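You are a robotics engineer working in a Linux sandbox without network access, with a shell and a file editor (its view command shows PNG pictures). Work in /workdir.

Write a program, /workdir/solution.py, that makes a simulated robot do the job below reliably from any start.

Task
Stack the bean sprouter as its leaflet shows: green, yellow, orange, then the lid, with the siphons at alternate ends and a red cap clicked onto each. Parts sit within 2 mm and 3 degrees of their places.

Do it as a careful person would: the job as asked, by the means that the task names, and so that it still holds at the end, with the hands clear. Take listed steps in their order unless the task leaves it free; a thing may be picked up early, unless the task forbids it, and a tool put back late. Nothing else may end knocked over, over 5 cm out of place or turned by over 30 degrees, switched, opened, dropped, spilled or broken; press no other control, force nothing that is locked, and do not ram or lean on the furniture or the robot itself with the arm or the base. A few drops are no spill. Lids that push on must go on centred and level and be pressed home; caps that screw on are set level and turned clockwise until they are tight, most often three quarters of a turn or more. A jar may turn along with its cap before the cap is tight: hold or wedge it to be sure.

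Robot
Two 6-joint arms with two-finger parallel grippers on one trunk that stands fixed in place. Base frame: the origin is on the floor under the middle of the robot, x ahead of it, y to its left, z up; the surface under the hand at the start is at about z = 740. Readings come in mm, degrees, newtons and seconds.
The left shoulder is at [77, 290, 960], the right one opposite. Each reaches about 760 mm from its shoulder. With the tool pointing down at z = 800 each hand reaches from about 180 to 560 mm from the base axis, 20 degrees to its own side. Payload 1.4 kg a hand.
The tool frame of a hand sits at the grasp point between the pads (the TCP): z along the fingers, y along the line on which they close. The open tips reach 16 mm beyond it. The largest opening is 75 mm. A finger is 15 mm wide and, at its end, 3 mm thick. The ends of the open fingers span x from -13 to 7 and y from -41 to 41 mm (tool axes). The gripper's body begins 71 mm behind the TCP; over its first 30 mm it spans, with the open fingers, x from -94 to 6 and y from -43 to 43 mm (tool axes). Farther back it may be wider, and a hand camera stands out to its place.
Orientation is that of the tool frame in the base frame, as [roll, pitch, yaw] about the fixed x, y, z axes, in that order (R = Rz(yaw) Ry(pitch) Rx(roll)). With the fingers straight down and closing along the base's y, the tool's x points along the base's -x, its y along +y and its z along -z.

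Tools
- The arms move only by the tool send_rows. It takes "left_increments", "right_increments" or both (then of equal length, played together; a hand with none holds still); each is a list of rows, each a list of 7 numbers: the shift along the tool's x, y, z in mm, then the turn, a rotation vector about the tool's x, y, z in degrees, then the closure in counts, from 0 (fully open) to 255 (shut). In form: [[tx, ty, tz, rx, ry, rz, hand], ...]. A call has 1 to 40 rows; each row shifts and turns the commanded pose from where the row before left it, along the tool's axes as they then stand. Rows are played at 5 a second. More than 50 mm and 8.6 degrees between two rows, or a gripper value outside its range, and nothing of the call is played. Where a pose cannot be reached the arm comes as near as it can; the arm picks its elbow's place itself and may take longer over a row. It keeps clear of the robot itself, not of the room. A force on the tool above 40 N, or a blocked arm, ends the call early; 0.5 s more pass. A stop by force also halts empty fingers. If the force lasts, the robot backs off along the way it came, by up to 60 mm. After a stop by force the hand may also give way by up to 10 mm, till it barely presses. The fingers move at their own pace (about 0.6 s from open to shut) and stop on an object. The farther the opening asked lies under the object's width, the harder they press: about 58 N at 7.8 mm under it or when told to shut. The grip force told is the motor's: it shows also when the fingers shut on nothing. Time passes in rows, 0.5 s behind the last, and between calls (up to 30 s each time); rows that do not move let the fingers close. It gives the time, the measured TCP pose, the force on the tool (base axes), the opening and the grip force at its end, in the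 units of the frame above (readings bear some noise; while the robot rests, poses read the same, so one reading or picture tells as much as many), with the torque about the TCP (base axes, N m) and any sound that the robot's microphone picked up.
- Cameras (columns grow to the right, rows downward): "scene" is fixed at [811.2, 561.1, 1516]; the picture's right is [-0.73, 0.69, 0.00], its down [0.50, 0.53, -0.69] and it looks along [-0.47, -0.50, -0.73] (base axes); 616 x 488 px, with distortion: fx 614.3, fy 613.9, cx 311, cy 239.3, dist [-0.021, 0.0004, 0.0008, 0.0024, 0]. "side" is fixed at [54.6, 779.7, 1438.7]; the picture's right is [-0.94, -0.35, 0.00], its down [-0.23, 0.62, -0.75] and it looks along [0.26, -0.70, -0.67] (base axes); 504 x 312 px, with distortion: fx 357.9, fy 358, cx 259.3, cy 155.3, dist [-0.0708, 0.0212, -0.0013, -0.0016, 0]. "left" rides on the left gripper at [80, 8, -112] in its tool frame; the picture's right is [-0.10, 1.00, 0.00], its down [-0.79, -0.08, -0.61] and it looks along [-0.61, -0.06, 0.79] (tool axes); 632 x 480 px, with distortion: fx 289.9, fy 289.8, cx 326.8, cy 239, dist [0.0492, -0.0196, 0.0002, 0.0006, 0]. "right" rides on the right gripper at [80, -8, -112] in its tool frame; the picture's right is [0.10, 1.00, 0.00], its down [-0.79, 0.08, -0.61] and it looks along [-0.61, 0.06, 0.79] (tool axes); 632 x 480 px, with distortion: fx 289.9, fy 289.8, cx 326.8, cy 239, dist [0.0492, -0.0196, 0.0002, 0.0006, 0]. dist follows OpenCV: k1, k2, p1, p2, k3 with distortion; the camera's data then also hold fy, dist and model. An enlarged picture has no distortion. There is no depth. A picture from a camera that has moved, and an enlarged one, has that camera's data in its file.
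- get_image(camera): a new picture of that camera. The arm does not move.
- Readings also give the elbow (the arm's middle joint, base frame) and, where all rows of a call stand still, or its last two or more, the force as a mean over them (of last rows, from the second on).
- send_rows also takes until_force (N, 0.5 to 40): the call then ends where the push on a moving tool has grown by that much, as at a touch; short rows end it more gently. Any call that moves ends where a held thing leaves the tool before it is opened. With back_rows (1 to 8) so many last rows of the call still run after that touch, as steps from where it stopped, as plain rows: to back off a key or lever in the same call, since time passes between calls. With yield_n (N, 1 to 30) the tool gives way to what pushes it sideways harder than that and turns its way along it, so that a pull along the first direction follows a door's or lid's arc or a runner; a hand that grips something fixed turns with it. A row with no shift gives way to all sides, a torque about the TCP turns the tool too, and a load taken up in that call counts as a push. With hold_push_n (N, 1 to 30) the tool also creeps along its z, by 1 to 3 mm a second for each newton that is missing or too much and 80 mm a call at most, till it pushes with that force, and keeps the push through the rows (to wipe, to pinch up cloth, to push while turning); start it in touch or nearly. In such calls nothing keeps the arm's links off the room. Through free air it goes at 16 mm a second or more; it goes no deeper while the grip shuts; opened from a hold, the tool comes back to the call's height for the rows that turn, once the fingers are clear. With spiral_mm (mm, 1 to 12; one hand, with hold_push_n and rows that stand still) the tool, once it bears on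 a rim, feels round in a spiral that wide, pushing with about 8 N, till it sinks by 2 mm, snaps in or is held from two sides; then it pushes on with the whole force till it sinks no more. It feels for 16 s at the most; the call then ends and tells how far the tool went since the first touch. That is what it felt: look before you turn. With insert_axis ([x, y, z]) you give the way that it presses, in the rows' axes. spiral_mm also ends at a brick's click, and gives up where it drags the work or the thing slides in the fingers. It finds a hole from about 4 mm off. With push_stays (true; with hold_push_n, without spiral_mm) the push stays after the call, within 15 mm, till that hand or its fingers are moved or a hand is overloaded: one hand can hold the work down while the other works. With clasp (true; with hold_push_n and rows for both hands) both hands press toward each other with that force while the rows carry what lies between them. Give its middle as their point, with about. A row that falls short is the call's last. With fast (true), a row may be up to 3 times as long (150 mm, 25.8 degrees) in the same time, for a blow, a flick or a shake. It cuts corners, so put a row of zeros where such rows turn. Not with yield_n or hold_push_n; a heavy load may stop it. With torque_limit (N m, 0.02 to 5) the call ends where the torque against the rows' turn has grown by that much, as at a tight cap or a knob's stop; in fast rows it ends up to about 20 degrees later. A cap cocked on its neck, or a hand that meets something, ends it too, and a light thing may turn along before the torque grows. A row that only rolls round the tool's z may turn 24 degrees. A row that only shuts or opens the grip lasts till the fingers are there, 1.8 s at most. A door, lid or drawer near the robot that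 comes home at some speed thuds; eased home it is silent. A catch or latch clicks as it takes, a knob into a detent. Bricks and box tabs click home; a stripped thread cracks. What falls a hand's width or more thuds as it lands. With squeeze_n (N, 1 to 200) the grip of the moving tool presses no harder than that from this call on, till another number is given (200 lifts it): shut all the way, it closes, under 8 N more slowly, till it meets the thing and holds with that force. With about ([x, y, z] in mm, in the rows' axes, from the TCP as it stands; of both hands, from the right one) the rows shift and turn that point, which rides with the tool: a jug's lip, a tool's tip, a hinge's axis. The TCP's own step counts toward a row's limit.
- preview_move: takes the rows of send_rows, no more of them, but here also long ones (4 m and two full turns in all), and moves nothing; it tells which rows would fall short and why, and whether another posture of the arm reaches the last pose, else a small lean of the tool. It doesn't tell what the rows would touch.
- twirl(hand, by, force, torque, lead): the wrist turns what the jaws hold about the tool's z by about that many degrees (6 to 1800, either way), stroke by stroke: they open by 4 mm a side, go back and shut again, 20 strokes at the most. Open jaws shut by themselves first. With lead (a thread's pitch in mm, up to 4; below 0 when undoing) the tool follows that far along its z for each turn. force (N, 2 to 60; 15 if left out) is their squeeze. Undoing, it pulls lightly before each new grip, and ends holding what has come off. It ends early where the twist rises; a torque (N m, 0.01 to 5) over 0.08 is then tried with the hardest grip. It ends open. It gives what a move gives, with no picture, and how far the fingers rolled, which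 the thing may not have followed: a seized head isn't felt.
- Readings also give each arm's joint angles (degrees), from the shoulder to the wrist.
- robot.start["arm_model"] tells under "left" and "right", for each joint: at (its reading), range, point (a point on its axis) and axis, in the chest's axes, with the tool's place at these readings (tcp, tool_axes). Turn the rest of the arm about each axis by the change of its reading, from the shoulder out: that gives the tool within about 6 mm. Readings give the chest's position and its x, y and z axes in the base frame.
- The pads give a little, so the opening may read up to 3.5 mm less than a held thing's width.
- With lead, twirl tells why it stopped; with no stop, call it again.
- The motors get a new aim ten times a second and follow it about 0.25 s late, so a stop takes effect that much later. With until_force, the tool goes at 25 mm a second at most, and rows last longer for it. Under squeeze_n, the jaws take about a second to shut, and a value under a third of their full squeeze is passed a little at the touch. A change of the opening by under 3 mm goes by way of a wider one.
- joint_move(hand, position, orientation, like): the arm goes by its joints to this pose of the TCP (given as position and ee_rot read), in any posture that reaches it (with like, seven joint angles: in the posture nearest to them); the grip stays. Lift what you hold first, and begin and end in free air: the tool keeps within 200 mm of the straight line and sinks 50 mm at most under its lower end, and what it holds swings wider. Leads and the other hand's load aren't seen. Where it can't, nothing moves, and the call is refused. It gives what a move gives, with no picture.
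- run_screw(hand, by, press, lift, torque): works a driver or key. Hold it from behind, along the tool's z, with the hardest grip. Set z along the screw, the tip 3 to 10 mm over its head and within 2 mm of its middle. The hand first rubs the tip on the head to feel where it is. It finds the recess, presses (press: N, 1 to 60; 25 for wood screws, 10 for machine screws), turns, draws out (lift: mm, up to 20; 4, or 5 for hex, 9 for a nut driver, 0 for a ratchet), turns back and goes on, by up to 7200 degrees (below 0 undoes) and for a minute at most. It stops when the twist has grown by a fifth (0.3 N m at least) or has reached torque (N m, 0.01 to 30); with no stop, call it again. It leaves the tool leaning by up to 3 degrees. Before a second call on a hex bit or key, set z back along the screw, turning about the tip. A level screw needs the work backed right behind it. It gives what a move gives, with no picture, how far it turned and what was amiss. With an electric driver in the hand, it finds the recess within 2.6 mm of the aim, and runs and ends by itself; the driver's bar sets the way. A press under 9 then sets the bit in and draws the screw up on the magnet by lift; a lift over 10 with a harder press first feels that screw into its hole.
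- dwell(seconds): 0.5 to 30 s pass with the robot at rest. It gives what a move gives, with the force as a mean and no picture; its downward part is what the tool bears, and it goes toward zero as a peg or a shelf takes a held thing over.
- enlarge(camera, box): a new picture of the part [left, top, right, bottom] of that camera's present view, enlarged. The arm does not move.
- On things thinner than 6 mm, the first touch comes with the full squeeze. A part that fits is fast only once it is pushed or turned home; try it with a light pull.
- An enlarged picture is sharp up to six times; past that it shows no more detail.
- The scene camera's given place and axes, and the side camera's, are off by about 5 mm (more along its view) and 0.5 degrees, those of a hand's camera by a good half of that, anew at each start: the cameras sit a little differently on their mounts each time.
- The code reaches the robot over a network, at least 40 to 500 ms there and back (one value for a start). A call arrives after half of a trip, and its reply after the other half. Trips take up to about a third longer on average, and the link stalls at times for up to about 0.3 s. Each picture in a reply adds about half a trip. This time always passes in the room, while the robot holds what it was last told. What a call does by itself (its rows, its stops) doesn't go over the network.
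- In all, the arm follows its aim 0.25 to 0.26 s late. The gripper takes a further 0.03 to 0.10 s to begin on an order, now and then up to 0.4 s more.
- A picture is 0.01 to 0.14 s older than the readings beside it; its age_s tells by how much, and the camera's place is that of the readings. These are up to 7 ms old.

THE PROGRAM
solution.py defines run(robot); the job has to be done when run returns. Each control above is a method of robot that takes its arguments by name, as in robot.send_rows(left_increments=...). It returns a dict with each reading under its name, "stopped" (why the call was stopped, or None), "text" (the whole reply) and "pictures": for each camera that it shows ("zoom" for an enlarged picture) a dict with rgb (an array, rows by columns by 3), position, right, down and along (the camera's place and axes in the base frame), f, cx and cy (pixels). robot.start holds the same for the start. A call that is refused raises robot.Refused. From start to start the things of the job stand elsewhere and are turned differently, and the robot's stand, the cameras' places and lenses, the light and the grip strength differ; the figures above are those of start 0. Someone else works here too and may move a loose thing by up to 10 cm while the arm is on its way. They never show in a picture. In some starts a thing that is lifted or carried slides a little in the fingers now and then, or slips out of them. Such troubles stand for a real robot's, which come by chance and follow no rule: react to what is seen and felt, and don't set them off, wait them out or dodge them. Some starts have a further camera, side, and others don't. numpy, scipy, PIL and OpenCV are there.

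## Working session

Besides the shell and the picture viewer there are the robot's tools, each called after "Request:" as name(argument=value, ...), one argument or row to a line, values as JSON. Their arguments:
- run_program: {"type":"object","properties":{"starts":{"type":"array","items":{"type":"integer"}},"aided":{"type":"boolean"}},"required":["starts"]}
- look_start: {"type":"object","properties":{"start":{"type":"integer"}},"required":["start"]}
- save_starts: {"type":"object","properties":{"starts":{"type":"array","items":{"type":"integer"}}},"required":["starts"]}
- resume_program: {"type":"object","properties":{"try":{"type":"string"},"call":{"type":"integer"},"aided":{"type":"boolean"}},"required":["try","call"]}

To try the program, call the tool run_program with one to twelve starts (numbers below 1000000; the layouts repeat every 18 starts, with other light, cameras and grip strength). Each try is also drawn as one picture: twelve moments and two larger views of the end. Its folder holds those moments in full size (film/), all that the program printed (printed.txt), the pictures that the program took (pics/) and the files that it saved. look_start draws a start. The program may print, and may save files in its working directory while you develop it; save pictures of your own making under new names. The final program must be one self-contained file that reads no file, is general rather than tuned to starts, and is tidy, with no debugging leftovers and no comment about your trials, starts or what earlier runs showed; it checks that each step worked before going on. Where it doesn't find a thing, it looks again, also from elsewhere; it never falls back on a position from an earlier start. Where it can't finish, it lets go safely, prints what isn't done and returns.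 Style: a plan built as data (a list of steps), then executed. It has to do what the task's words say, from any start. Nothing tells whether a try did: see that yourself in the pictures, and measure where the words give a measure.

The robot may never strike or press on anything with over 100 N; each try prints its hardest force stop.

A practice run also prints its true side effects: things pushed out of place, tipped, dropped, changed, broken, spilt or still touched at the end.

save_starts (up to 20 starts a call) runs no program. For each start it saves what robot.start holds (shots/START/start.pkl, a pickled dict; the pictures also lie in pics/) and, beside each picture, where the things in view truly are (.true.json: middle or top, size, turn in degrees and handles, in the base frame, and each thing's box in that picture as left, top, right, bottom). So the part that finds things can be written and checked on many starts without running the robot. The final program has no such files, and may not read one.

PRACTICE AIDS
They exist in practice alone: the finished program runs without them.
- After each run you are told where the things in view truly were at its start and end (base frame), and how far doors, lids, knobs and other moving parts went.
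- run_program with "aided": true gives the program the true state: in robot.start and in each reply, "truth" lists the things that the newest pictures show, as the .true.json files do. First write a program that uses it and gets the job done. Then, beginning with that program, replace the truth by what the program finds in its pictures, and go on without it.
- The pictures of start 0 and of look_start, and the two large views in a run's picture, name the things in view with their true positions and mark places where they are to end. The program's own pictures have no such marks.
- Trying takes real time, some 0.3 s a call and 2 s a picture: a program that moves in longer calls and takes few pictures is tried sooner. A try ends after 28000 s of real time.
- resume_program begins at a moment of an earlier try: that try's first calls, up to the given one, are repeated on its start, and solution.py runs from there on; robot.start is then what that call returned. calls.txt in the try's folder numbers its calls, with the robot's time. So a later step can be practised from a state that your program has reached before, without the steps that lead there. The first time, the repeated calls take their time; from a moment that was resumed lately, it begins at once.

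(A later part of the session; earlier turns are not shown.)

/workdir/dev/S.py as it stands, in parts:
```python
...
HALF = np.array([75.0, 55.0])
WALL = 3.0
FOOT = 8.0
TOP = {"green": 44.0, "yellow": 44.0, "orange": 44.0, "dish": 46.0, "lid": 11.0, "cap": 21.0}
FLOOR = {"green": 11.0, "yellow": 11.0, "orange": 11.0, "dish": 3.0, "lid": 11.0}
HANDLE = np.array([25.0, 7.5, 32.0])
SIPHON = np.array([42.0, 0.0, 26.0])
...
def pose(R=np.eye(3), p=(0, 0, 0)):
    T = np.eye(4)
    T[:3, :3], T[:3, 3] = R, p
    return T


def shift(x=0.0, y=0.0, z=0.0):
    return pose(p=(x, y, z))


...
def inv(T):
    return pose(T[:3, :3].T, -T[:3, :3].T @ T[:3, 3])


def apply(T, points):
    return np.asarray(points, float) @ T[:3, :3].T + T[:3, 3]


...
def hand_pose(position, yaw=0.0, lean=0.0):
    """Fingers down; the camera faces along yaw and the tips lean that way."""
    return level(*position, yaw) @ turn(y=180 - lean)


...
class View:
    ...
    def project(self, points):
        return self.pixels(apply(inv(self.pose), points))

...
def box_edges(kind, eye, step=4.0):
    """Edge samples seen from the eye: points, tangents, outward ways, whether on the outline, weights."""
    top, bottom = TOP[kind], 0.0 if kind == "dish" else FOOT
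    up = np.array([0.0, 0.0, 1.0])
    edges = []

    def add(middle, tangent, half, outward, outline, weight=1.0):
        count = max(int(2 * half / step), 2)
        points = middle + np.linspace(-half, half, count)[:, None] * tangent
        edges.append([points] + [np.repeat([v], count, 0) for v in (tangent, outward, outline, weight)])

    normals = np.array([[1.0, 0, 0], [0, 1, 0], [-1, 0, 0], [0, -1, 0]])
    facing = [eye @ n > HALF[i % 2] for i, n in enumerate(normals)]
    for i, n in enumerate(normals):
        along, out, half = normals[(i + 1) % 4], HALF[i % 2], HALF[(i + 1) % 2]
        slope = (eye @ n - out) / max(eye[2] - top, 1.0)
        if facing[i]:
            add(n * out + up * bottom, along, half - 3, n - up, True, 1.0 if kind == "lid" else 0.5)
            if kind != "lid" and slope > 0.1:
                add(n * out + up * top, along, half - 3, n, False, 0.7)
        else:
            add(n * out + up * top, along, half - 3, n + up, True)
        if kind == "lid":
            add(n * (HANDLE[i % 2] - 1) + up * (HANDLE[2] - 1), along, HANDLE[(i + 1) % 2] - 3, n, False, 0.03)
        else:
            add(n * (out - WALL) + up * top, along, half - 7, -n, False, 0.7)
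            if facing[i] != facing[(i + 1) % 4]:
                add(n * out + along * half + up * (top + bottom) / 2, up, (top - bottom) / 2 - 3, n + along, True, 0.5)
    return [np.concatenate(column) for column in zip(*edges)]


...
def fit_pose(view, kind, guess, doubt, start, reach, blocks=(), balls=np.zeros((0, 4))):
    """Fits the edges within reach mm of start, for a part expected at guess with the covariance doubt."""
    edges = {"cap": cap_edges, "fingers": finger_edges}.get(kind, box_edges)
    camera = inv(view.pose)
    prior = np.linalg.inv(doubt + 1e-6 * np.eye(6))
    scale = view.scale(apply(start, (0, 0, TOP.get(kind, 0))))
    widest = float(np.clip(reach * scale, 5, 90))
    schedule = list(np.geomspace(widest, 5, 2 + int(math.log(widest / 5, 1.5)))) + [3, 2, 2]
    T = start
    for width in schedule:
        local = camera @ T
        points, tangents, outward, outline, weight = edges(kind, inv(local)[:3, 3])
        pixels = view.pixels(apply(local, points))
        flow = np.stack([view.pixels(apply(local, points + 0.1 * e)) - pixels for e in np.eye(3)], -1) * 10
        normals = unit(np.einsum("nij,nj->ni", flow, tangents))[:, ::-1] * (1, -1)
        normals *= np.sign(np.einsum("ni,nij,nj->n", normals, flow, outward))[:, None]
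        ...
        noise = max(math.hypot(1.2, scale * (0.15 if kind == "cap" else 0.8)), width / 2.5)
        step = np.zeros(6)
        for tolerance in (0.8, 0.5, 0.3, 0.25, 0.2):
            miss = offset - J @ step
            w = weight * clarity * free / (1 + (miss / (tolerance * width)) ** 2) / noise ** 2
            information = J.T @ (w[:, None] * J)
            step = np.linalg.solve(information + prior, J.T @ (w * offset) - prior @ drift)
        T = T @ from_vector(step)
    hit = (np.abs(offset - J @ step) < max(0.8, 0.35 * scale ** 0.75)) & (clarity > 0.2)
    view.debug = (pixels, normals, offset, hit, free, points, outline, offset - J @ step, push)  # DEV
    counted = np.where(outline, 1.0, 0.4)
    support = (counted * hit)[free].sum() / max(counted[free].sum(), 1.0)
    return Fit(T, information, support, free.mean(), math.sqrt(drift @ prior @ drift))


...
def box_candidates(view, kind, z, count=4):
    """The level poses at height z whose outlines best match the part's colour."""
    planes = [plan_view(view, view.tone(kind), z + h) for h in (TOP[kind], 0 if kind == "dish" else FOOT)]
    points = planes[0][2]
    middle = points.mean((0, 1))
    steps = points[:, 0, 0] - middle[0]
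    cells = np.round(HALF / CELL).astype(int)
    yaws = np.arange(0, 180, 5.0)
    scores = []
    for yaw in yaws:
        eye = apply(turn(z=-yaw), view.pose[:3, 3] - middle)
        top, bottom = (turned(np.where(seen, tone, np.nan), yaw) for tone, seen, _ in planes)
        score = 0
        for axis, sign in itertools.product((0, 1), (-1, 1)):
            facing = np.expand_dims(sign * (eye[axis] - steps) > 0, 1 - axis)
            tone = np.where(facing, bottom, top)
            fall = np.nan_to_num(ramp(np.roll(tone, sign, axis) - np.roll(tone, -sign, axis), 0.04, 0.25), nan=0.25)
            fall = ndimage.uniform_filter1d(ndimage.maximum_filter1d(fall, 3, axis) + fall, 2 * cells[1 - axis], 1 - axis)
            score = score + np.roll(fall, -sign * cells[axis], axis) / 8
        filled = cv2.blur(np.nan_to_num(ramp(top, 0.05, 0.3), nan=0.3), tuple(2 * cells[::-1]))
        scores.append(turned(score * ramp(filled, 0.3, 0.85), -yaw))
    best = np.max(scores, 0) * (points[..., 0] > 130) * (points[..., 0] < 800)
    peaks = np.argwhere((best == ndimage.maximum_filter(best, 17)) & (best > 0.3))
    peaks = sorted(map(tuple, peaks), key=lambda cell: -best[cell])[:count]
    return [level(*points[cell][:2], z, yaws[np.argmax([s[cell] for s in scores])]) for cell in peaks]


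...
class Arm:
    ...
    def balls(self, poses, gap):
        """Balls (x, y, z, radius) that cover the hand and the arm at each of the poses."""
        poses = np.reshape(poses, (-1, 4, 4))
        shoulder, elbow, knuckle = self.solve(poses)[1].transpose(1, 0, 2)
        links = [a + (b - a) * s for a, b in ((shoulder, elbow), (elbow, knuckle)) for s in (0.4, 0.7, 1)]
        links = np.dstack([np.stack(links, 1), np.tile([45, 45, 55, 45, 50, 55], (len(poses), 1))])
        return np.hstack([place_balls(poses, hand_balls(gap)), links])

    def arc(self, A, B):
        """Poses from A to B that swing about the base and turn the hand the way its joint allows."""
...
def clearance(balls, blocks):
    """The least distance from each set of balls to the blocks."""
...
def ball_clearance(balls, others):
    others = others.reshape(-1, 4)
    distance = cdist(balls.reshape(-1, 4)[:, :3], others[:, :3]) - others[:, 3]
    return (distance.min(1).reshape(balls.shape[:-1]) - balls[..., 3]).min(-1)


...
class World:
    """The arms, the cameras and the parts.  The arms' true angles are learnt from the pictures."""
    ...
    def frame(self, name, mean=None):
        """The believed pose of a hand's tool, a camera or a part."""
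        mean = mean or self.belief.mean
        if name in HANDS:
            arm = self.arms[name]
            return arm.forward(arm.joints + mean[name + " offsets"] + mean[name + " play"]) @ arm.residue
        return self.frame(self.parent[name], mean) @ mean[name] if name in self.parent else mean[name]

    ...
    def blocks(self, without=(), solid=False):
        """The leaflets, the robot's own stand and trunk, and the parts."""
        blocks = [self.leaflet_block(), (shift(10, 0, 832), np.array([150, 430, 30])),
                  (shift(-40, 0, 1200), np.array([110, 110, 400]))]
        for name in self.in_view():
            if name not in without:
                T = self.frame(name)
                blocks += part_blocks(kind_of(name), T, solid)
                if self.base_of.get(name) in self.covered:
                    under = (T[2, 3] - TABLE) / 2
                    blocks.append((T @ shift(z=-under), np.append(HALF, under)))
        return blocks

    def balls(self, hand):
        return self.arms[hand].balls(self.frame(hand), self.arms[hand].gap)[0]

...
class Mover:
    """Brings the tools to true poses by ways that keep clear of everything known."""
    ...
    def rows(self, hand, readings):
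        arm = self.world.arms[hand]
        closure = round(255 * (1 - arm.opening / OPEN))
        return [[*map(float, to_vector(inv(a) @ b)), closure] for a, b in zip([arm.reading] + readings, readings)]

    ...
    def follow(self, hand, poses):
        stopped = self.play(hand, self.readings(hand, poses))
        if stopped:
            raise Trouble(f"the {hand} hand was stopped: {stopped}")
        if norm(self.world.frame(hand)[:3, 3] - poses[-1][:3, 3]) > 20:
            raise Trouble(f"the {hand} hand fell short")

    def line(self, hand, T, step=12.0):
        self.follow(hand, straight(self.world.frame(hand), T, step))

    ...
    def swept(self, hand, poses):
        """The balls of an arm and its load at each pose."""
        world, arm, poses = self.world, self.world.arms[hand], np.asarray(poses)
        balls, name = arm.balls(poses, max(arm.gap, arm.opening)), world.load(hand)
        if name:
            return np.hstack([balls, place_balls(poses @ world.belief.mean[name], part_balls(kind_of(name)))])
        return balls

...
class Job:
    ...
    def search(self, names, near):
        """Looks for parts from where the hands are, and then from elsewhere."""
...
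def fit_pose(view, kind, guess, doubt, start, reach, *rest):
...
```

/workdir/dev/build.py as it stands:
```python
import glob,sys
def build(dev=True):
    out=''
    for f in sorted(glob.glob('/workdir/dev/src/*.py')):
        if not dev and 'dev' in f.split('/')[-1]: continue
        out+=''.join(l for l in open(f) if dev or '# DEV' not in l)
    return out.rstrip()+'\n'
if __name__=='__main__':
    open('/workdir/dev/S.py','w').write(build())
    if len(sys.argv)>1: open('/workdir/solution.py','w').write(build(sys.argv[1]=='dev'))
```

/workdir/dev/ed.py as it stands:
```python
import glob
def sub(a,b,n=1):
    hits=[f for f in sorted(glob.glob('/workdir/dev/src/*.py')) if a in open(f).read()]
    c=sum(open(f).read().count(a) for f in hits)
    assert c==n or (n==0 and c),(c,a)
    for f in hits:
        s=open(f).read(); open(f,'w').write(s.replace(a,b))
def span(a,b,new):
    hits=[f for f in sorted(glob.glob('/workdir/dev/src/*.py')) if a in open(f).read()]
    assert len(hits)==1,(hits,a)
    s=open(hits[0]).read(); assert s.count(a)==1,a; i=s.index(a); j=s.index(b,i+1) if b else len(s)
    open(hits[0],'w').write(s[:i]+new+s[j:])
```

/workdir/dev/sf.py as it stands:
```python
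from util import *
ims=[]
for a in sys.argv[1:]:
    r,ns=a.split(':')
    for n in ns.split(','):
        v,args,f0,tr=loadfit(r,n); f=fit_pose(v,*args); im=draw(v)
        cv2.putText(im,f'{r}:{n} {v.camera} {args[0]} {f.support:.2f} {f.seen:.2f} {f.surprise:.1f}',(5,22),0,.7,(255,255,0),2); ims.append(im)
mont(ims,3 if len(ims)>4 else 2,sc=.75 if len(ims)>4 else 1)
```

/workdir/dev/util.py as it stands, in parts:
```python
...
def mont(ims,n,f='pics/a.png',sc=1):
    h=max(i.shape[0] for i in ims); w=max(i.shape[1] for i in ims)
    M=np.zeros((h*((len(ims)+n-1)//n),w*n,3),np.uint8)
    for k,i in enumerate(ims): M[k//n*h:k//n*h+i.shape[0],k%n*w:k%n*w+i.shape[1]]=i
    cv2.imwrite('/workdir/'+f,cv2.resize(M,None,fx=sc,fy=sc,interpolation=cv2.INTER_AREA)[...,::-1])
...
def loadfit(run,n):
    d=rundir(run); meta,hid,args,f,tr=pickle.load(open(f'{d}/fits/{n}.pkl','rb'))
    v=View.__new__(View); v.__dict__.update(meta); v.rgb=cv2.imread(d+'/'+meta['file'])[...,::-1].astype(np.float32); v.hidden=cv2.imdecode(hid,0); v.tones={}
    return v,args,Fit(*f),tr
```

View /workdir/pics/a.png

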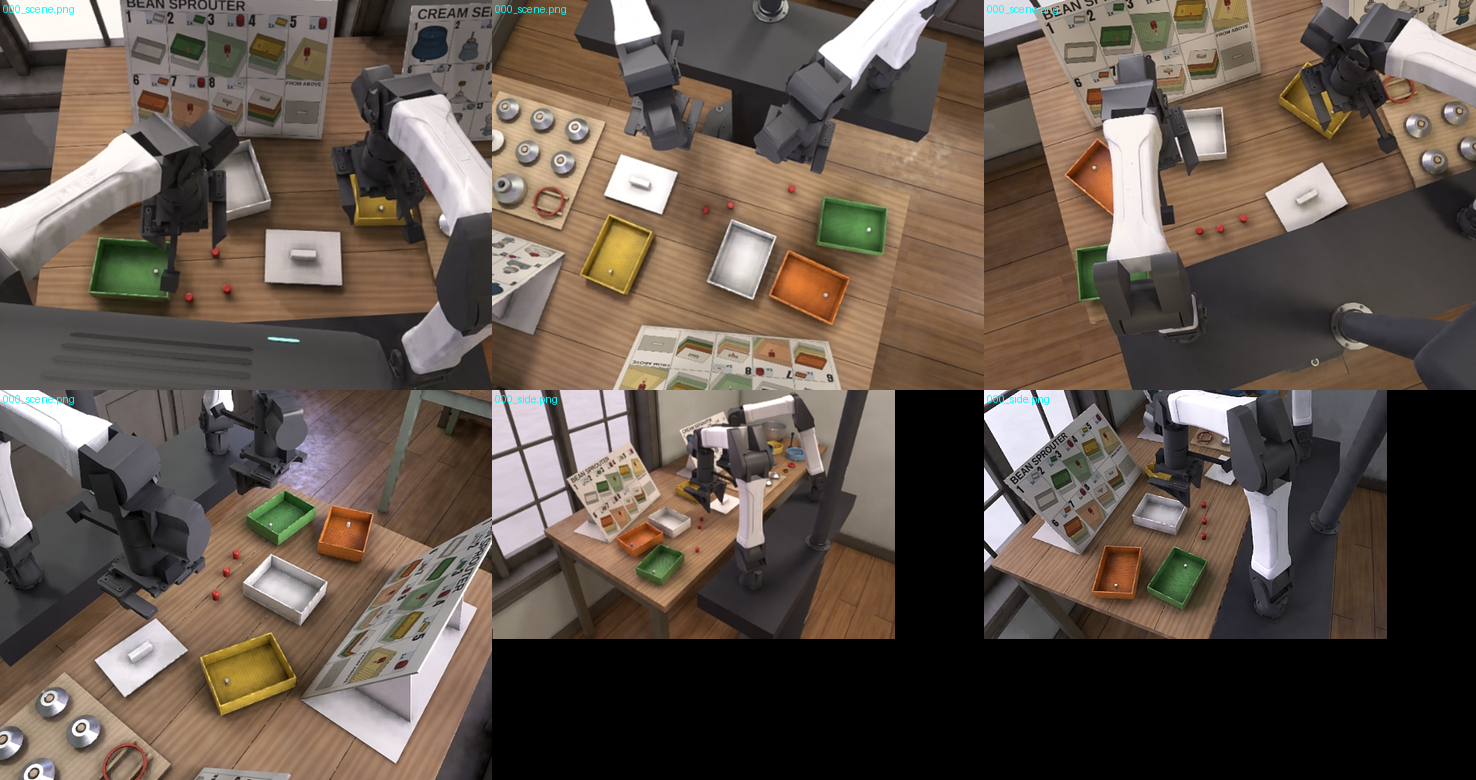

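```bash
cd /workdir; grep -v "fit#" runs/009_start0/log.txt | cut -c1-220 | head -90; grep "fit#" runs/009_start0/log.txt | head -64 | sed 's/true.*err/e/; s/ d \[.*\] e/ e/; s/^.*fit//' | paste - - | cut -c1-200
```

```text
[4 0s 4r] siphon green 0.95
[5 0s 5r] siphon yellow 1.03
[15 0s 12r] leaflet scene 0.87 [596.  -29.8]
[17 0s 13r] siphon orange -1.15
[25 0s 21r] missing []
[28 0s 25r] MOVE green left cost 0.7 base dish grasp [ -1.5 -53.5  37. ] lean 0 q [-13.  30. 117.  33.  90.  57.] [ 44.  41.  87.  52.  90. -47.] to [420.4  48.1 778.1] off [-0.3  0.1 -0.3 -0.2  1.7  2.1]
[30 14s 26r]   rows right 13 [ 454.8 -129.5  942.4] F [-0.2  0.6  0.6] gap 75.0  
[32 18s 28r]   rows left 15 [367.2 330.9 817.5] F [0.6 1.4 2.1] gap 32.6  
[34 20s 30r]   rows left 3 [363.1 333.4 803.5] F [0.5 0.6 1.2] gap 32.6  
[35 21s 30r]   rows left 1 [363.2 335.5 801.2] F [ 2.1 -0.1  0.1] gap 32.6  
[36 21s 30r]   rows left 1 [362.6 335.7 801.4] F [ 1.9  0.2 -1. ] gap 32.6  
[38 24s 32r]   rows left 9 [360.9 336.2 776.5] F [0.  1.3 1.3] gap 32.6  
[39 25s 33r]   rows left 1 [361.4 336.2 774.2] F [ 1.9  0.5 -1.5] gap 32.6  
[40 25s 34r] grasp miss [-0.3 -0.5 -0.6  0.  -0.1 -0. ]
[41 26s 35r]   rows left 1 [363.  336.1 775.1] F [-0.4 -0.4  0. ] gap 2.5  
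[43 29s 38r]   rows left 9 [362.3 336.4 825.8] F [ 1.1 -0.9 -3.5] gap 2.5  
[47 29s 40r]   preview left hand would fall short: row 16 (row 16: the arm would meet the other arm; short by 5.0 mm and 2.0 degrees; no clear posture reaches the last pose from here; it does with the tool turned by [1.0
[48 29s 40r]   preview left hand would fall short: row 16, 17 (row 16: the arm would meet the other arm; short by 9.0 mm and 4.0 degrees; no clear posture reaches the last pose from here; it does with the tool turned by 
[49 29s 41r]   preview left hand would fall short: row 20 (row 20: the arm would meet the other arm; short by 9.0 mm and 0.0 degrees; no clear posture reaches the last pose from here; it does with the tool turned by [1.0
[50 29s 41r]   preview left hand would fall short: row 16, 17, 18 (row 16: the arm would meet the other arm; short by 9.0 mm and 4.0 degrees; no clear posture reaches the last pose from here; it does with the tool turned
[51 29s 41r]   preview left hand would fall short: row 13, 14 (row 13: the arm would meet the other arm; short by 9.0 mm and 0.0 degrees; no clear posture reaches the last pose from here; it does with the tool turned by 
[52 29s 41r]   preview left hand would fall short: row 18, 19 (row 18: the arm would meet the other arm; short by 36.0 mm and 1.0 degrees; no clear posture reaches the last pose from here; it does with the tool turned by
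[53 29s 42r]   preview left hand would fall short: row 14, 15 (row 14: the arm would meet the other arm; short by 9.0 mm and 0.0 degrees; no clear posture reaches the last pose from here; it does with the tool turned by 
[54 29s 42r]   preview left hand would fall short: row 13, 14 (row 13: the arm would meet the other arm; short by 21.0 mm and 0.0 degrees; no clear posture reaches the last pose from here; it does with the tool turned by
[55 29s 42r]   preview left hand would fall short: row 15, 16 (row 15: the arm would meet the other arm; short by 12.0 mm and 0.0 degrees; no clear posture reaches the last pose from here; it does with the tool turned by
[56 29s 42r]   preview left hand would fall short: row 13, 14 (row 13: the arm would meet the other arm; short by 22.0 mm and 0.0 degrees; no clear posture reaches the last pose from here; it does with the tool turned by
[57 29s 42r]   preview left hand would fall short: row 15, 16 (row 15: the arm would meet the other arm; short by 21.0 mm and 0.0 degrees; no clear posture reaches the last pose from here; it does with the tool turned by
[58 29s 43r]   preview left hand would fall short: row 14, 15 (row 14: the arm would meet the other arm; short by 21.0 mm and 0.0 degrees; no clear posture reaches the last pose from here; it does with the tool turned by
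[59 29s 43r]   preview left hand would fall short: row 16, 17 (row 16: the arm would meet the other arm; short by 13.0 mm and 0.0 degrees; no clear posture reaches the last pose from here; it does with the tool turned by
[60 29s 43r]   preview left hand would fall short: row 16, 17 (row 16: the arm would meet the other arm; short by 21.0 mm and 0.0 degrees; no clear posture reaches the last pose from here; it does with the tool turned by
[61 29s 43r]   preview left hand would fall short: row 17, 18 (row 17: the arm would meet the other arm; short by 23.0 mm and 0.0 degrees; no clear posture reaches the last pose from here; it does with the tool turned by
[62 29s 44r]   preview left hand would fall short: row 17, 18 (row 17: the arm would meet the other arm; short by 23.0 mm and 0.0 degrees; no clear posture reaches the last pose from here; it does with the tool turned by
[63 29s 44r]   preview left hand would fall short: row 17, 18 (row 17: the arm would meet the other arm; short by 15.0 mm and 0.0 degrees; no clear posture reaches the last pose from here; it does with the tool turned by
[64 29s 44r]   preview left hand would fall short: row 17, 18 (row 17: the arm would meet the other arm; short by 22.0 mm and 0.0 degrees; no clear posture reaches the last pose from here; it does with the tool turned by
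[65 29s 45r]   preview left hand would fall short: row 17, 18 (row 17: the arm would meet the other arm; short by 21.0 mm and 0.0 degrees; no clear posture reaches the last pose from here; it does with the tool turned by
[66 29s 45r]   preview left hand would fall short: row 18, 19 (row 18: the arm would meet the other arm; short by 20.0 mm and 0.0 degrees; no clear posture reaches the last pose from here; it does with the tool turned by
[67 29s 45r]   preview left hand would fall short: row 18, 19 (row 18: the arm would meet the other arm; short by 20.0 mm and 0.0 degrees; no clear posture reaches the last pose from here; it does with the tool turned by
[68 29s 45r]   preview left hand would fall short: row 19, 20 (row 19: the arm would meet the other arm; short by 20.0 mm and 0.0 degrees; no clear posture reaches the last pose from here; it does with the tool turned by
[68 29s 45r] PRINT green onto dish: no clear way for the left hand
[69 34s 46r]   rows left 1 [362.1 336.4 826.2] F [ 2.   0.6 -0.7] gap 18.2  
[70 36s 46r]   rows left 4 [363.1 336.4 867.8] F [-0.2 -0.5 -1.9] gap 18.2  
[79 36s 55r] siphon green 0.95
[82 36s 58r] missing []
[82 36s 58r] MOVE green left cost 0.7 base dish grasp [ -1.5 -53.5  37. ] lean 0 q [-14.  30. 117.  33.  90.  58.] [ 44.  41.  87.  52.  90. -46.] to [417.7  46.8 778.2] off [ 0.2 -0.4 -0.1 -0.3  0.5  2.8]
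[84 42s 59r]   rows left 5 [364.4 337.3 815.8] F [-0.8  0.9  0.6] gap 32.4  
[86 43s 61r]   rows left 2 [368.4 337.9 803.3] F [ 0.  -0.5  0.6] gap 32.4  
[87 44s 61r]   rows left 1 [367.6 338.9 801.5] F [ 0.7 -0.1  1.1] gap 32.4  
[88 45s 61r]   rows left 1 [366.6 337.9 801.5] F [ 2.9  0.7 -1.2] gap 32.4  
[90 48s 63r]   rows left 9 [365.4 338.9 776.1] F [-0.5 -0.6  1.2] gap 32.4  
[91 48s 64r]   rows left 1 [366.2 337.6 774.4] F [ 1.9  0.9 -0.2] gap 32.4  
[92 48s 64r] grasp miss [-0.4 -0.1 -0.1 -0.2  0.  -0.1]
[93 50s 65r]   rows left 1 [366.  337.4 773.4] F [1.9 0.8 0.5] gap 2.3  
[95 52s 68r]   rows left 9 [369.2 337.8 826.5] F [-0.1  0.9 -2.5] gap 2.3  
[100 60s 75r]   rows left 31 [364.2  51.3 848.5] F [-2.7  2.2 -1.6] gap 2.3  
[104 62s 79r]   rows left 3 [363.8  51.6 846.9] F [ 0.5 -1.4  0.2] gap 2.3   left hand out of reach, approached as far as the arm can: row 1 (row 1: the arm would meet the other arm; short by 4.0 mm and 1.0 degrees)
[105 63s 80r]   rows left 3 [363.4  52.  846.5] F [ 0.8 -0.4 -0.7] gap 2.3   left hand out of reach, approached as far as the arm can: row 1 (row 1: the arm would meet the other arm; short by 6.0 mm and 1.0 degrees)
[106 64s 80r]   rows left 3 [363.4  52.  846.4] F [ 1.2 -0.4 -0.4] gap 2.3   left hand out of reach, approached as far as the arm can: row 1 (row 1: the arm would meet the other arm; short by 6.0 mm and 1.0 degrees)
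[107 65s 81r]   rows left 3 [363.3  52.1 846.4] F [ 0.9 -1.1 -1.1] gap 2.3   left hand out of reach, approached as far as the arm can: row 1 (row 1: the arm would meet the other arm; short by 6.0 mm and 1.0 degrees)
[108 65s 82r]   rows left 3 [363.3  52.1 846.4] F [ 0.7 -0.8 -0.7] gap 2.3   left hand out of reach, approached as far as the arm can: row 1 (row 1: the arm would meet the other arm; short by 5.0 mm and 1.0 degrees)
[111 65s 85r] miss [-10.7   1.9  31.1  -1.5   1.1   1.4]
[112 67s 86r]   rows left 3 [363.3  52.1 846.4] F [ 0.4 -0.3 -0.4] gap 2.3   left hand out of reach, approached as far as the arm can: row 1 (row 1: the arm would meet the other arm; short by 7.0 mm and 1.0 degrees)
[113 68s 86r]   rows left 3 [363.3  52.1 846.4] F [ 0.6 -1.1 -0.6] gap 2.3   left hand out of reach, approached as far as the arm can: row 1 (row 1: the arm would meet the other arm; short by 8.0 mm and 1.0 degrees)
[114 69s 87r]   rows left 3 [363.3  52.1 846.4] F [ 0.3  0.2 -0.8] gap 2.3   left hand out of reach, approached as far as the arm can: row 1 (row 1: the arm would meet the other arm; short by 8.0 mm and 1.0 degrees)
[115 70s 87r]   rows left 3 [363.4  52.2 846.2] F [ 0.7 -0.6 -1. ] gap 2.3   left hand out of reach, approached as far as the arm can: row 1 (row 1: the arm would meet the other arm; short by 8.0 mm and 1.0 degrees)
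[116 70s 88r]   rows left 3 [363.4  52.3 846.2] F [-0.2 -0.3 -0.8] gap 2.3   left hand out of reach, approached as far as the arm can: row 1 (row 1: the arm would meet the other arm; short by 7.0 mm and 1.0 degrees)
[119 70s 91r] miss [-11.    2.   31.1  -1.5   1.1   1.3]
[120 72s 92r]   rows left 3 [363.4  52.3 846.2] F [ 0.4 -0.1 -1. ] gap 2.3   left hand out of reach, approached as far as the arm can: row 1 (row 1: the arm would meet the other arm; short by 8.0 mm and 1.0 degrees)
[121 73s 92r]   rows left 3 [363.4  52.3 846.2] F [ 0.2 -0.3 -0.5] gap 2.3   left hand out of reach, approached as far as the arm can: row 1 (row 1: the arm would meet the other arm; short by 8.0 mm and 1.0 degrees)
[122 74s 93r]   rows left 3 [363.3  52.3 846.2] F [ 1.1 -0.2 -0.5] gap 2.3   left hand out of reach, approached as far as the arm can: row 1 (row 1: the arm would meet the other arm; short by 8.0 mm and 1.0 degrees)
[123 75s 93r]   rows left 3 [363.3  52.3 846.2] F [ 0.  -0.8 -0.2] gap 2.3   left hand out of reach, approached as far as the arm can: row 1 (row 1: the arm would meet the other arm; short by 8.0 mm and 1.0 degrees)
[124 76s 94r]   rows left 3 [363.3  52.3 846.2] F [ 0.  -0.4 -0.2] gap 2.3   left hand out of reach, approached as far as the arm can: row 1 (row 1: the arm would meet the other arm; short by 8.0 mm and 1.0 degrees)
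[127 76s 97r] miss [-11.1   2.   31.3  -1.5   1.2   1.3]
[128 78s 98r]   rows left 3 [363.3  52.3 846.2] F [-0.1  0.2 -1.3] gap 2.3   left hand out of reach, approached as far as the arm can: row 1 (row 1: the arm would meet the other arm; short by 8.0 mm and 1.0 degrees)
[129 78s 99r]   rows left 3 [363.3  52.3 846.2] F [0.7 0.4 0.1] gap 2.3   left hand out of reach, approached as far as the arm can: row 1 (row 1: the arm would meet the other arm; short by 8.0 mm and 1.0 degrees)
[130 79s 99r]   rows left 3 [363.3  52.3 846.2] F [ 0.8  0.2 -1.4] gap 2.3   left hand out of reach, approached as far as the arm can: row 1 (row 1: the arm would meet the other arm; short by 7.0 mm and 1.0 degrees)
[131 80s 100r]   rows left 3 [363.3  52.3 846.2] F [ 0.5 -0.1 -1.3] gap 2.3   left hand out of reach, approached as far as the arm can: row 1 (row 1: the arm would meet the other arm; short by 8.0 mm and 1.0 degrees)
[132 81s 101r]   rows left 3 [363.3  52.3 846.2] F [ 0.4 -0.5 -1.4] gap 2.3   left hand out of reach, approached as far as the arm can: row 1 (row 1: the arm would meet the other arm; short by 8.0 mm and 1.0 degrees)
[135 81s 103r] miss [-11.3   2.   31.4  -1.5   1.2   1.3]
[136 83s 104r]   rows left 3 [361.4  44.5 826.8] F [ 0.6 -0.2  0.9] gap 2.3  
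[137 84s 105r]   rows left 1 [360.4  43.3 824.5] F [-0.9  0.1 -0.1] gap 2.3  
[138 85s 106r]   rows left 1 [359.8  42.  823.9] F [-1.4  2.1 -1.2] gap 2.3  
[139 86s 106r]   rows left 1 [360.2  42.4 823.9] F [-1.1 -0.1 -1.4] gap 2.3  
[140 86s 107r]   rows left 1 [360.9  43.6 824.8] F [-1.9  1.1  0.1] gap 2.3  
[144 86s 110r] miss [-3.6  0.1 11.3  0.1  0.1  0.2]
[145 89s 111r]   rows left 1 [360.7  41.2 825.8] F [-1.7  1.7 -0.6] gap 2.3  
[146 89s 111r]   rows left 1 [360.2  41.4 825.9] F [-3.   1.9 -0.9] gap 2.3  
[147 90s 112r]   rows left 1 [360.2  41.4 825.9] F [-1.8  2.  -0.9] gap 2.3  
[148 91s 113r]   rows left 1 [360.3  41.4 825.9] F [-1.9  2.3 -0.2] gap 2.3  
[149 92s 113r]   rows left 1 [360.3  41.3 825.9] F [-0.6  1.4 -1.6] gap 2.3  
[153 92s 117r] miss [-2.5  0.5 12.3 -0.   0.1  0.2]
#1 left fingers sup 0.98 seen 1.00 sur 0.6 sc 2.1 d [-0.8 -0.6  0.4  0.1 -0.  -0.1] 	#2 right fingers sup 0.98 seen 1.00 sur 1.3 sc 2.1 d [ 0.7  1.5 -2.4 -0.3 -0.   0.1] 
#3 scene green sup 0.83 seen 1.00 sur 1.6 sc 0.7 e [  3.4  -1.4 -12.7]	#4 scene green sup 0.92 seen 1.00 sur 1.6 sc 2.2 e [  3.7  -1.3 -12.1]
#5 scene yellow sup 0.93 seen 1.00 sur 0.4 sc 0.6 e [ 7.9 -2.3 -0.9]	#6 scene yellow sup 0.84 seen 1.00 sur 0.6 sc 2.5 e [ 7.8 -2.8 -1.1]
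#7 scene orange sup 0.78 seen 0.80 sur 0.4 sc 0.7 e [ 5.1 -4.3  0.4]	#8 scene orange sup 0.61 seen 0.82 sur 0.6 sc 2.7 e [ 5.3 -4.2  0.8]
#9 scene dish sup 0.68 seen 1.00 sur 0.2 sc 0.6 e [ 6.4 -5.5 -0.1]	#10 scene dish sup 0.61 seen 1.00 sur 0.2 sc 2.3 e [ 6.7 -5.3  0.1]
#11 scene dish sup 0.38 seen 1.00 sur 0.1 sc 0.5 e [ -98.6 -454.9    0. ]	#12 scene dish sup 0.24 seen 0.97 sur 0.1 sc 0.7 e [305.3  72.9  -0. ]
#13 scene dish sup 0.41 seen 1.00 sur 0.2 sc 0.7 e [328.  -37.3   0.3]	#14 scene dish sup 0.32 seen 1.00 sur 0.1 sc 2.1 e [328.1 -33.2   0. ]
#15 scene lid sup 0.84 seen 1.00 sur 0.3 sc 0.5 e [ 6.6 -6.2 -0.1]	#16 scene lid sup 0.65 seen 1.00 sur 0.9 sc 3.0 e [ 6.7 -6.2 -0.1]
#17 scene lid sup 0.51 seen 1.00 sur 0.1 sc 0.5 e [   4.3 -227.8   -0.1]	#18 scene lid sup 0.46 seen 1.00 sur 0.2 sc 2.6 e [   4.5 -227.4   -0.1]
#19 scene lid sup 0.42 seen 1.00 sur 0.4 sc 0.4 e [   5.3 -390.8    0. ]	#20 scene lid sup 0.28 seen 1.00 sur 0.4 sc 2.6 e [   5.8 -392.     0.1]
#21 scene lid sup 0.47 seen 1.00 sur 0.1 sc 0.6 e [118.6 194.9  -0. ]	#22 scene lid sup 0.46 seen 1.00 sur 0.1 sc 2.6 e [118.5 195.1   0. ]
#23 scene cap sup 0.91 seen 1.00 sur 0.4 sc 3.5 e [ 4.8 -6.3  0.2]	#24 scene cap sup 0.95 seen 1.00 sur 0.3 sc 3.6 e [ 5.5 -5.6  0.3]
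#25 scene cap sup 0.98 seen 1.00 sur 0.2 sc 3.7 e [ 5.1 -4.6  0.4]	#26 side green sup 0.95 seen 1.00 sur 1.7 sc 0.4 e [  3.7  -3.4 -13.8]
#27 side yellow sup 0.37 seen 0.26 sur 0.7 sc 0.3 e [ 6.3 -4.   2. ]	#28 side yellow sup 0.40 seen 0.22 sur 0.7 sc 0.3 e [ 6. -7.  1.]
#29 side orange sup 0.87 seen 1.00 sur 0.3 sc 0.4 e [ 8.8 -4.2  0.5]	#30 side orange sup 0.87 seen 1.00 sur 0.8 sc 1.5 e [11.3 -5.9 -2.5]
#31 side orange sup 0.87 seen 1.00 sur 0.8 sc 1.5 e [11.3 -5.9 -2.5]	#32 side dish sup 0.91 seen 0.94 sur 0.5 sc 0.3 e [  9.8 -10.9   0.5]
#33 side dish sup 0.51 seen 0.94 sur 0.5 sc 1.6 e [ 10.7 -12.7   0.5]	#34 side dish sup 0.41 seen 0.90 sur 1.0 sc 0.3 e [-114.2 -168.4   -1.8]
#35 side dish sup 0.33 seen 0.90 sur 1.3 sc 1.6 e [-114.6 -168.    -2.4]	#36 side lid sup 0.97 seen 0.97 sur 0.5 sc 0.3 e [  8.1 -16.2   1. ]
#37 side lid sup 0.90 seen 0.96 sur 1.7 sc 1.8 e [  8.2 -13.    3.3]	#38 left green sup 0.82 seen 0.85 sur 1.2 sc 0.9 e [ 7.3 -5.4 -4.5]
#39 left green sup 0.78 seen 0.86 sur 1.3 sc 2.3 e [ 7.2 -5.3 -4.7]	#40 left yellow sup 0.91 seen 0.94 sur 0.6 sc 0.7 e [7.3 0.2 1. ]
#41 left orange sup 0.79 seen 0.40 sur 4.2 sc 0.6 e [ 8.6  1.9 -1.8]	#42 left dish sup 0.75 seen 0.89 sur 0.7 sc 0.8 e [7.3 0.3 0.1]
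#43 left dish sup 0.73 seen 0.89 sur 0.4 sc 2.7 e [8.7 0.2 0.1]	#44 left lid sup 0.89 seen 0.72 sur 4.5 sc 0.9 e [ 7.2 -1.4 -1. ]
#45 left cap sup 0.84 seen 1.00 sur 0.2 sc 1.0 e [6.2 1.6 0.4]	#46 right yellow sup 0.94 seen 0.80 sur 1.3 sc 0.7 e [ -7.4 -22.6  -5.8]
#47 right yellow sup 0.80 seen 0.82 sur 1.3 sc 2.6 e [ -7.7 -22.6  -5.8]	#48 right orange sup 0.59 seen 1.00 sur 1.2 sc 0.5 e [10.1  3.4 -2.4]
#49 right orange sup 0.60 seen 1.00 sur 1.3 sc 0.5 e [10.9  4.5 -3.3]	#50 right dish sup 0.73 seen 0.92 sur 0.9 sc 0.7 e [8.2 1.6 0.2]
#51 right lid sup 0.95 seen 0.87 sur 2.2 sc 0.9 e [6.6 1.1 0.8]	#52 left green sup 0.82 seen 0.85 sur 1.1 sc 0.9 e [8.  3.3 0. ]
#53 left yellow sup 0.89 seen 0.94 sur 0.7 sc 0.7 e [8.3 2.7 0.1]	#54 left orange sup 0.86 seen 0.41 sur 1.3 sc 0.6 e [10.6  4.6 -0.3]
#55 left dish sup 0.75 seen 0.89 sur 1.7 sc 0.8 e [ 9.3  2.4 -0.1]	#56 left lid sup 0.89 seen 0.72 sur 0.5 sc 0.9 e [7.9 1.  0.1]
#57 left cap sup 0.78 seen 1.00 sur 0.3 sc 1.0 e [7.4 2.5 0.4]	#58 right yellow sup 0.94 seen 0.80 sur 0.6 sc 0.7 e [8.3 2.  0.1]
#59 right orange sup 0.57 seen 1.00 sur 1.3 sc 0.5 e [10.7  3.9 -1.4]	#60 right orange sup 0.58 seen 1.00 sur 1.2 sc 0.5 e [10.3  3.3 -1.1]
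#61 right dish sup 0.80 seen 0.92 sur 0.6 sc 0.7 e [ 9.3  2.  -0. ]	#62 right lid sup 0.96 seen 0.87 sur 1.0 sc 0.9 e [7.6 1.1 0.6]
#63 scene green sup 0.83 seen 1.00 sur 0.2 sc 0.7 e [ 7.9  3.5 -0.1]	#64 scene yellow sup 0.94 seen 1.00 sur 0.4 sc 0.6 e [ 8.6  2.4 -0.1]
```

```bash
cd /workdir; python3 dev/sf.py 9:8,10,16,43; grep -v "fit#" runs/009_start0/log.txt | cut -c1-150 | tail -n +91
```

```text
[154 94s 117r]   rows left 1 [360.3  41.3 825.9] F [-2.1  2.5  0.2] gap 2.3  
[155 95s 118r]   rows left 1 [360.3  41.3 825.9] F [-1.3  2.7 -0.3] gap 2.3  
[156 96s 118r]   rows left 1 [360.4  41.2 825.9] F [-1.7  0.6 -0.8] gap 2.3  
[157 96s 119r]   rows left 1 [360.4  41.2 825.9] F [-1.6  1.3 -0.4] gap 2.3  
[158 97s 120r]   rows left 1 [360.4  41.2 825.9] F [-0.4  1.  -1.7] gap 2.3  
[162 97s 123r] miss [-2.5  0.7 12.4 -0.   0.2  0.3]
[163 99s 124r]   rows left 1 [360.4  41.2 825.8] F [-1.2  1.  -0.7] gap 2.3  
[164 100s 125r]   rows left 1 [360.4  41.2 825.8] F [-1.1 -0.3 -0.3] gap 2.3  
[165 101s 125r]   rows left 1 [360.4  41.2 825.8] F [-0.1  1.5 -1.1] gap 2.3  
[166 102s 126r]   rows left 1 [360.4  41.2 825.8] F [-0.8  1.9 -0.9] gap 2.3  
[167 103s 126r]   rows left 1 [360.4  41.2 825.8] F [-1.5  0.8 -0.8] gap 2.3  
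[168 104s 128r]   rows left 5 [359.9  41.5 812.7] F [-1.8  2.   2.6] gap 2.3  
[171 104s 131r] seat [-2.4  1.7  0.5  0.   0.4  0.2] 
[172 106s 131r]   rows left 1 [360.7  40.7 811.2] F [ 1.5 -1.2  1. ] gap 18.6  
[173 107s 132r]   rows left 4 [360.5  41.  822.5] F [ 0.1  0.2 -1.3] gap 18.6   left hand out of reach, approached as far as the arm can: row 2 (row 2
[173 107s 132r] PRINT green onto dish: the left hand fell short
[174 109s 132r]   rows left 1 [360.4  40.9 822.8] F [ 0.2 -0.8 -1.2] gap 25.4  
[175 110s 133r]   rows left 4 [360.5  40.9 822.8] F [ 0.1 -0.8 -0.5] gap 25.4   left hand out of reach, approached as far as the arm can: row 1 (row 1
[175 110s 133r] PRINT green onto dish: the left hand fell short
[175 110s 133r] PRINT Giving up: too many attempts
[175 110s 133r] PRINT Not done: green onto dish
[175 110s 133r] PRINT Not done: cap onto green
[175 110s 133r] PRINT Not done: yellow onto green
[175 110s 133r] PRINT Not done: cap onto yellow
[175 110s 133r] PRINT Not done: orange onto yellow
[175 110s 133r] PRINT Not done: cap onto orange
[175 110s 133r] PRINT Not done: lid onto orange
```

View /workdir/pics/a.png

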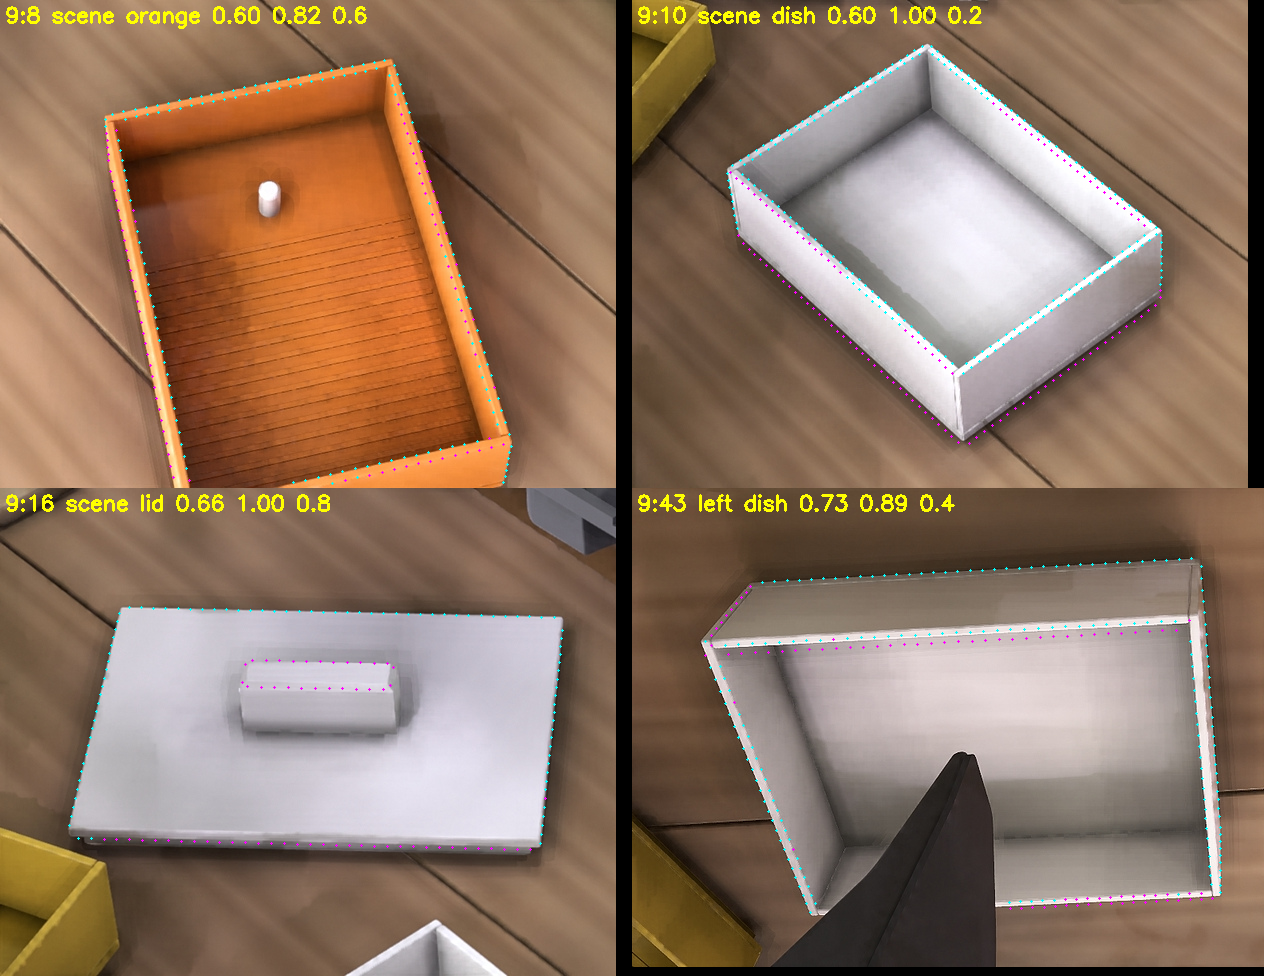

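```bash
cd /workdir; cat > dev/t9.py <<'EOF'
from util import *
import S
# rectify the facing side planes, with z ticks
def rim_only(kind,eye,f=S.box_edges):
    e=f(kind,eye); e[4]=e[4]*np.where(e[0][:,2]<TOP[kind]-.5,0.01,1); return e
S.box_edges=rim_only
ims=[]
for n in (10,33,4,6,30,16,37):
    v,args,f0,tr=loadfit(9,n); f=fit_pose(v,*args); T=f.pose; eye=apply(inv(T),v.pose[:3,3])
    ns=np.array([[1.,0,0],[0,1,0],[-1,0,0],[0,-1,0]]); i=np.argmax(ns@eye); nn=ns[i]; al=ns[(i+1)%4]
    u,z=np.meshgrid(np.arange(-10,10,.1),np.arange(55,-10,-.1))
    P=nn*HALF[i%2]+u[...,None]*al+z[...,None]*[0,0,1]
    im=cv2.remap(v.rgb,v.project(apply(T,P)).astype(np.float32),None,cv2.INTER_CUBIC).clip(0,255).astype(np.uint8)
    for zz in (0,2,4,6,8,10,TOP[args[0]]): cv2.line(im,(0,int((55-zz)*10)),(30,int((55-zz)*10)),(0,0,255))
    cv2.putText(im,f'{args[0]} {(eye@nn-HALF[i%2])/eye[2]:.2f}',(5,22),0,.7,(0,0,255),2); ims.append(im)
mont(ims,7)
EOF
python3 dev/t9.py
```

```text
(no output)
```

View /workdir/pics/a.png

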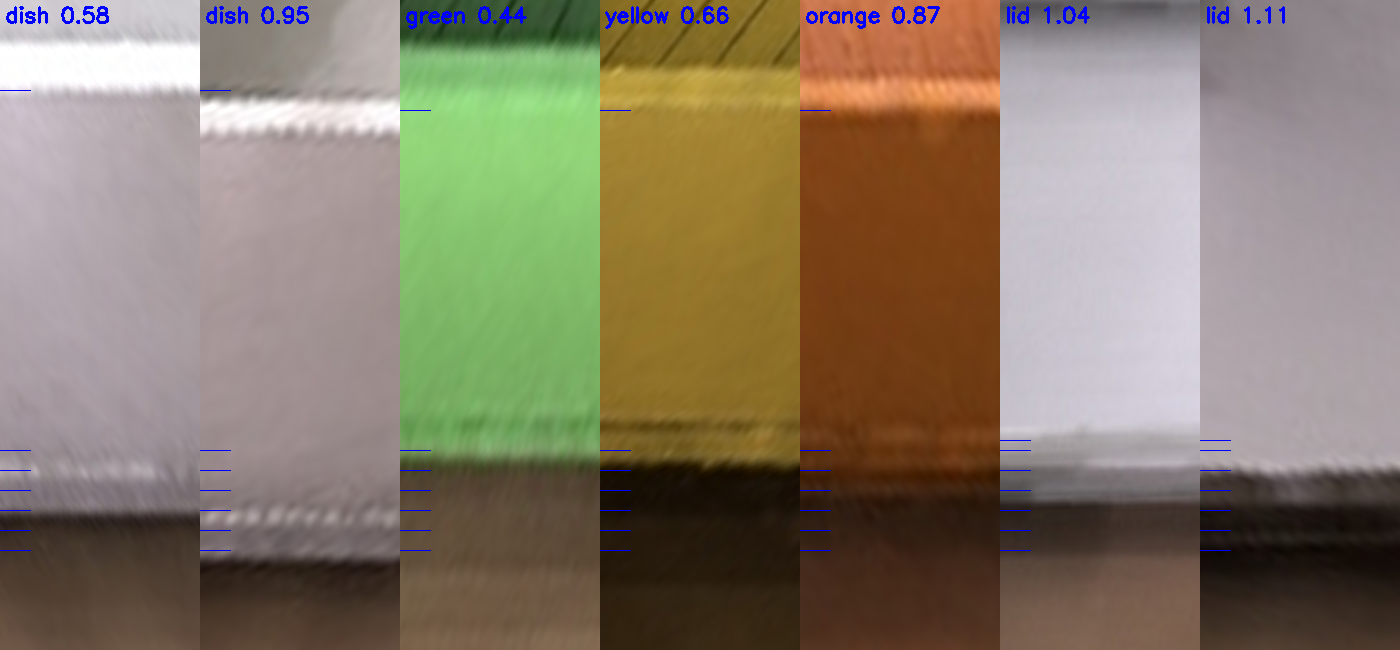

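```bash
cd /workdir/dev; python3 - <<'EOF'
from ed import *
sub('top, bottom = TOP[kind], 0.0 if kind == "dish" else FOOT','top, bottom = TOP[kind], DISH_FOOT if kind == "dish" else FOOT')
sub('(TOP[kind], 0 if kind == "dish" else FOOT)','(TOP[kind], FOOT)')
sub('''            add(n * out + up * bottom, along, half - 3, n - up, True, 1.0 if kind == "lid" else 0.5)
''','''            lowest = n * out + up * bottom if slope * bottom < FOOT_INSET else n * (out - FOOT_INSET)
            add(lowest, along, half - 6, n - up, True, 0.7 if kind == "lid" else 0.4)
''')
sub('FOOT = 8.0\n','FOOT = 8.0\nFOOT_INSET = 5.2\nDISH_FOOT = 4.0\n')
sub('"dish": 3.0','"dish": 8.0')
sub('''        if kind == "lid":
            add(n * (HANDLE[i % 2] - 1) + up * (HANDLE[2] - 1), along, HANDLE[(i + 1) % 2] - 3, n, False, 0.03)
        else:
''','''        if kind != "lid":
''')
sub('+ [3, 2, 2]','+ [3, 2.5, 2.5]')
sub('max(0.8, 0.35 * scale ** 0.75)','max(0.8, (0.35 if kind == "cap" else 0.55) * scale ** 0.75)')
sub(''', (shift(10, 0, 832), np.array([150, 430, 30])),
                  (shift(-40, 0, 1200), np.array([110, 110, 400]))]''',''', (shift(10, 0, 832), np.array([150, 430, 30]))]''')
sub("stand and trunk, and","stand and")
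EOF
cd ..; python3 dev/build.py; cat > solution.py <<'EOF'
import sys; sys.path.insert(0,'/workdir/dev')
from S import *
import re,pickle
def run(robot):
    w=World(robot.start); m=Mover(robot,w); rng=np.random.default_rng(0); out=[]
    for R in (hand_pose((330,-60,950),60,20),hand_pose((400,-80,950),0,0),hand_pose((330,-100,950),100,40)):
        m.follow('left',w.arms['left'].arc(w.frame('left'),hand_pose((330,330,950),0,10)))
        m.follow('right',w.arms['right'].arc(w.frame('right'),R))
        for k in range(30):
            T=hand_pose((rng.uniform(150,480),rng.uniform(-50,100),rng.uniform(770,960)),rng.uniform(-140,50),rng.choice([0,20,40]))
            ps=w.arms['left'].arc(w.frame('left'),T)
            t=robot.preview_move(left_increments=m.rows('left',ps))['text']
            g=re.search(r'row (\d+): ([^;]*); short by ([\d.]+)',t)
            if g and 'meet' in g[2]:
                i=int(g[1])-1; b=m.swept('left',ps[i-1:i+1])
                c=ball_clearance(b,w.balls('right')) if 'other' in g[2] else clearance(b,w.blocks()[1:])
                out.append((g[2],ps[i-1],ps[i],w.frame('right'),float(g[3])))
                print(g[2][-9:],c.round(),g[3],end=' | ')
        print()
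    pickle.dump(out,open('probe.pkl','wb'))
EOF
```

```text
(no output)
```

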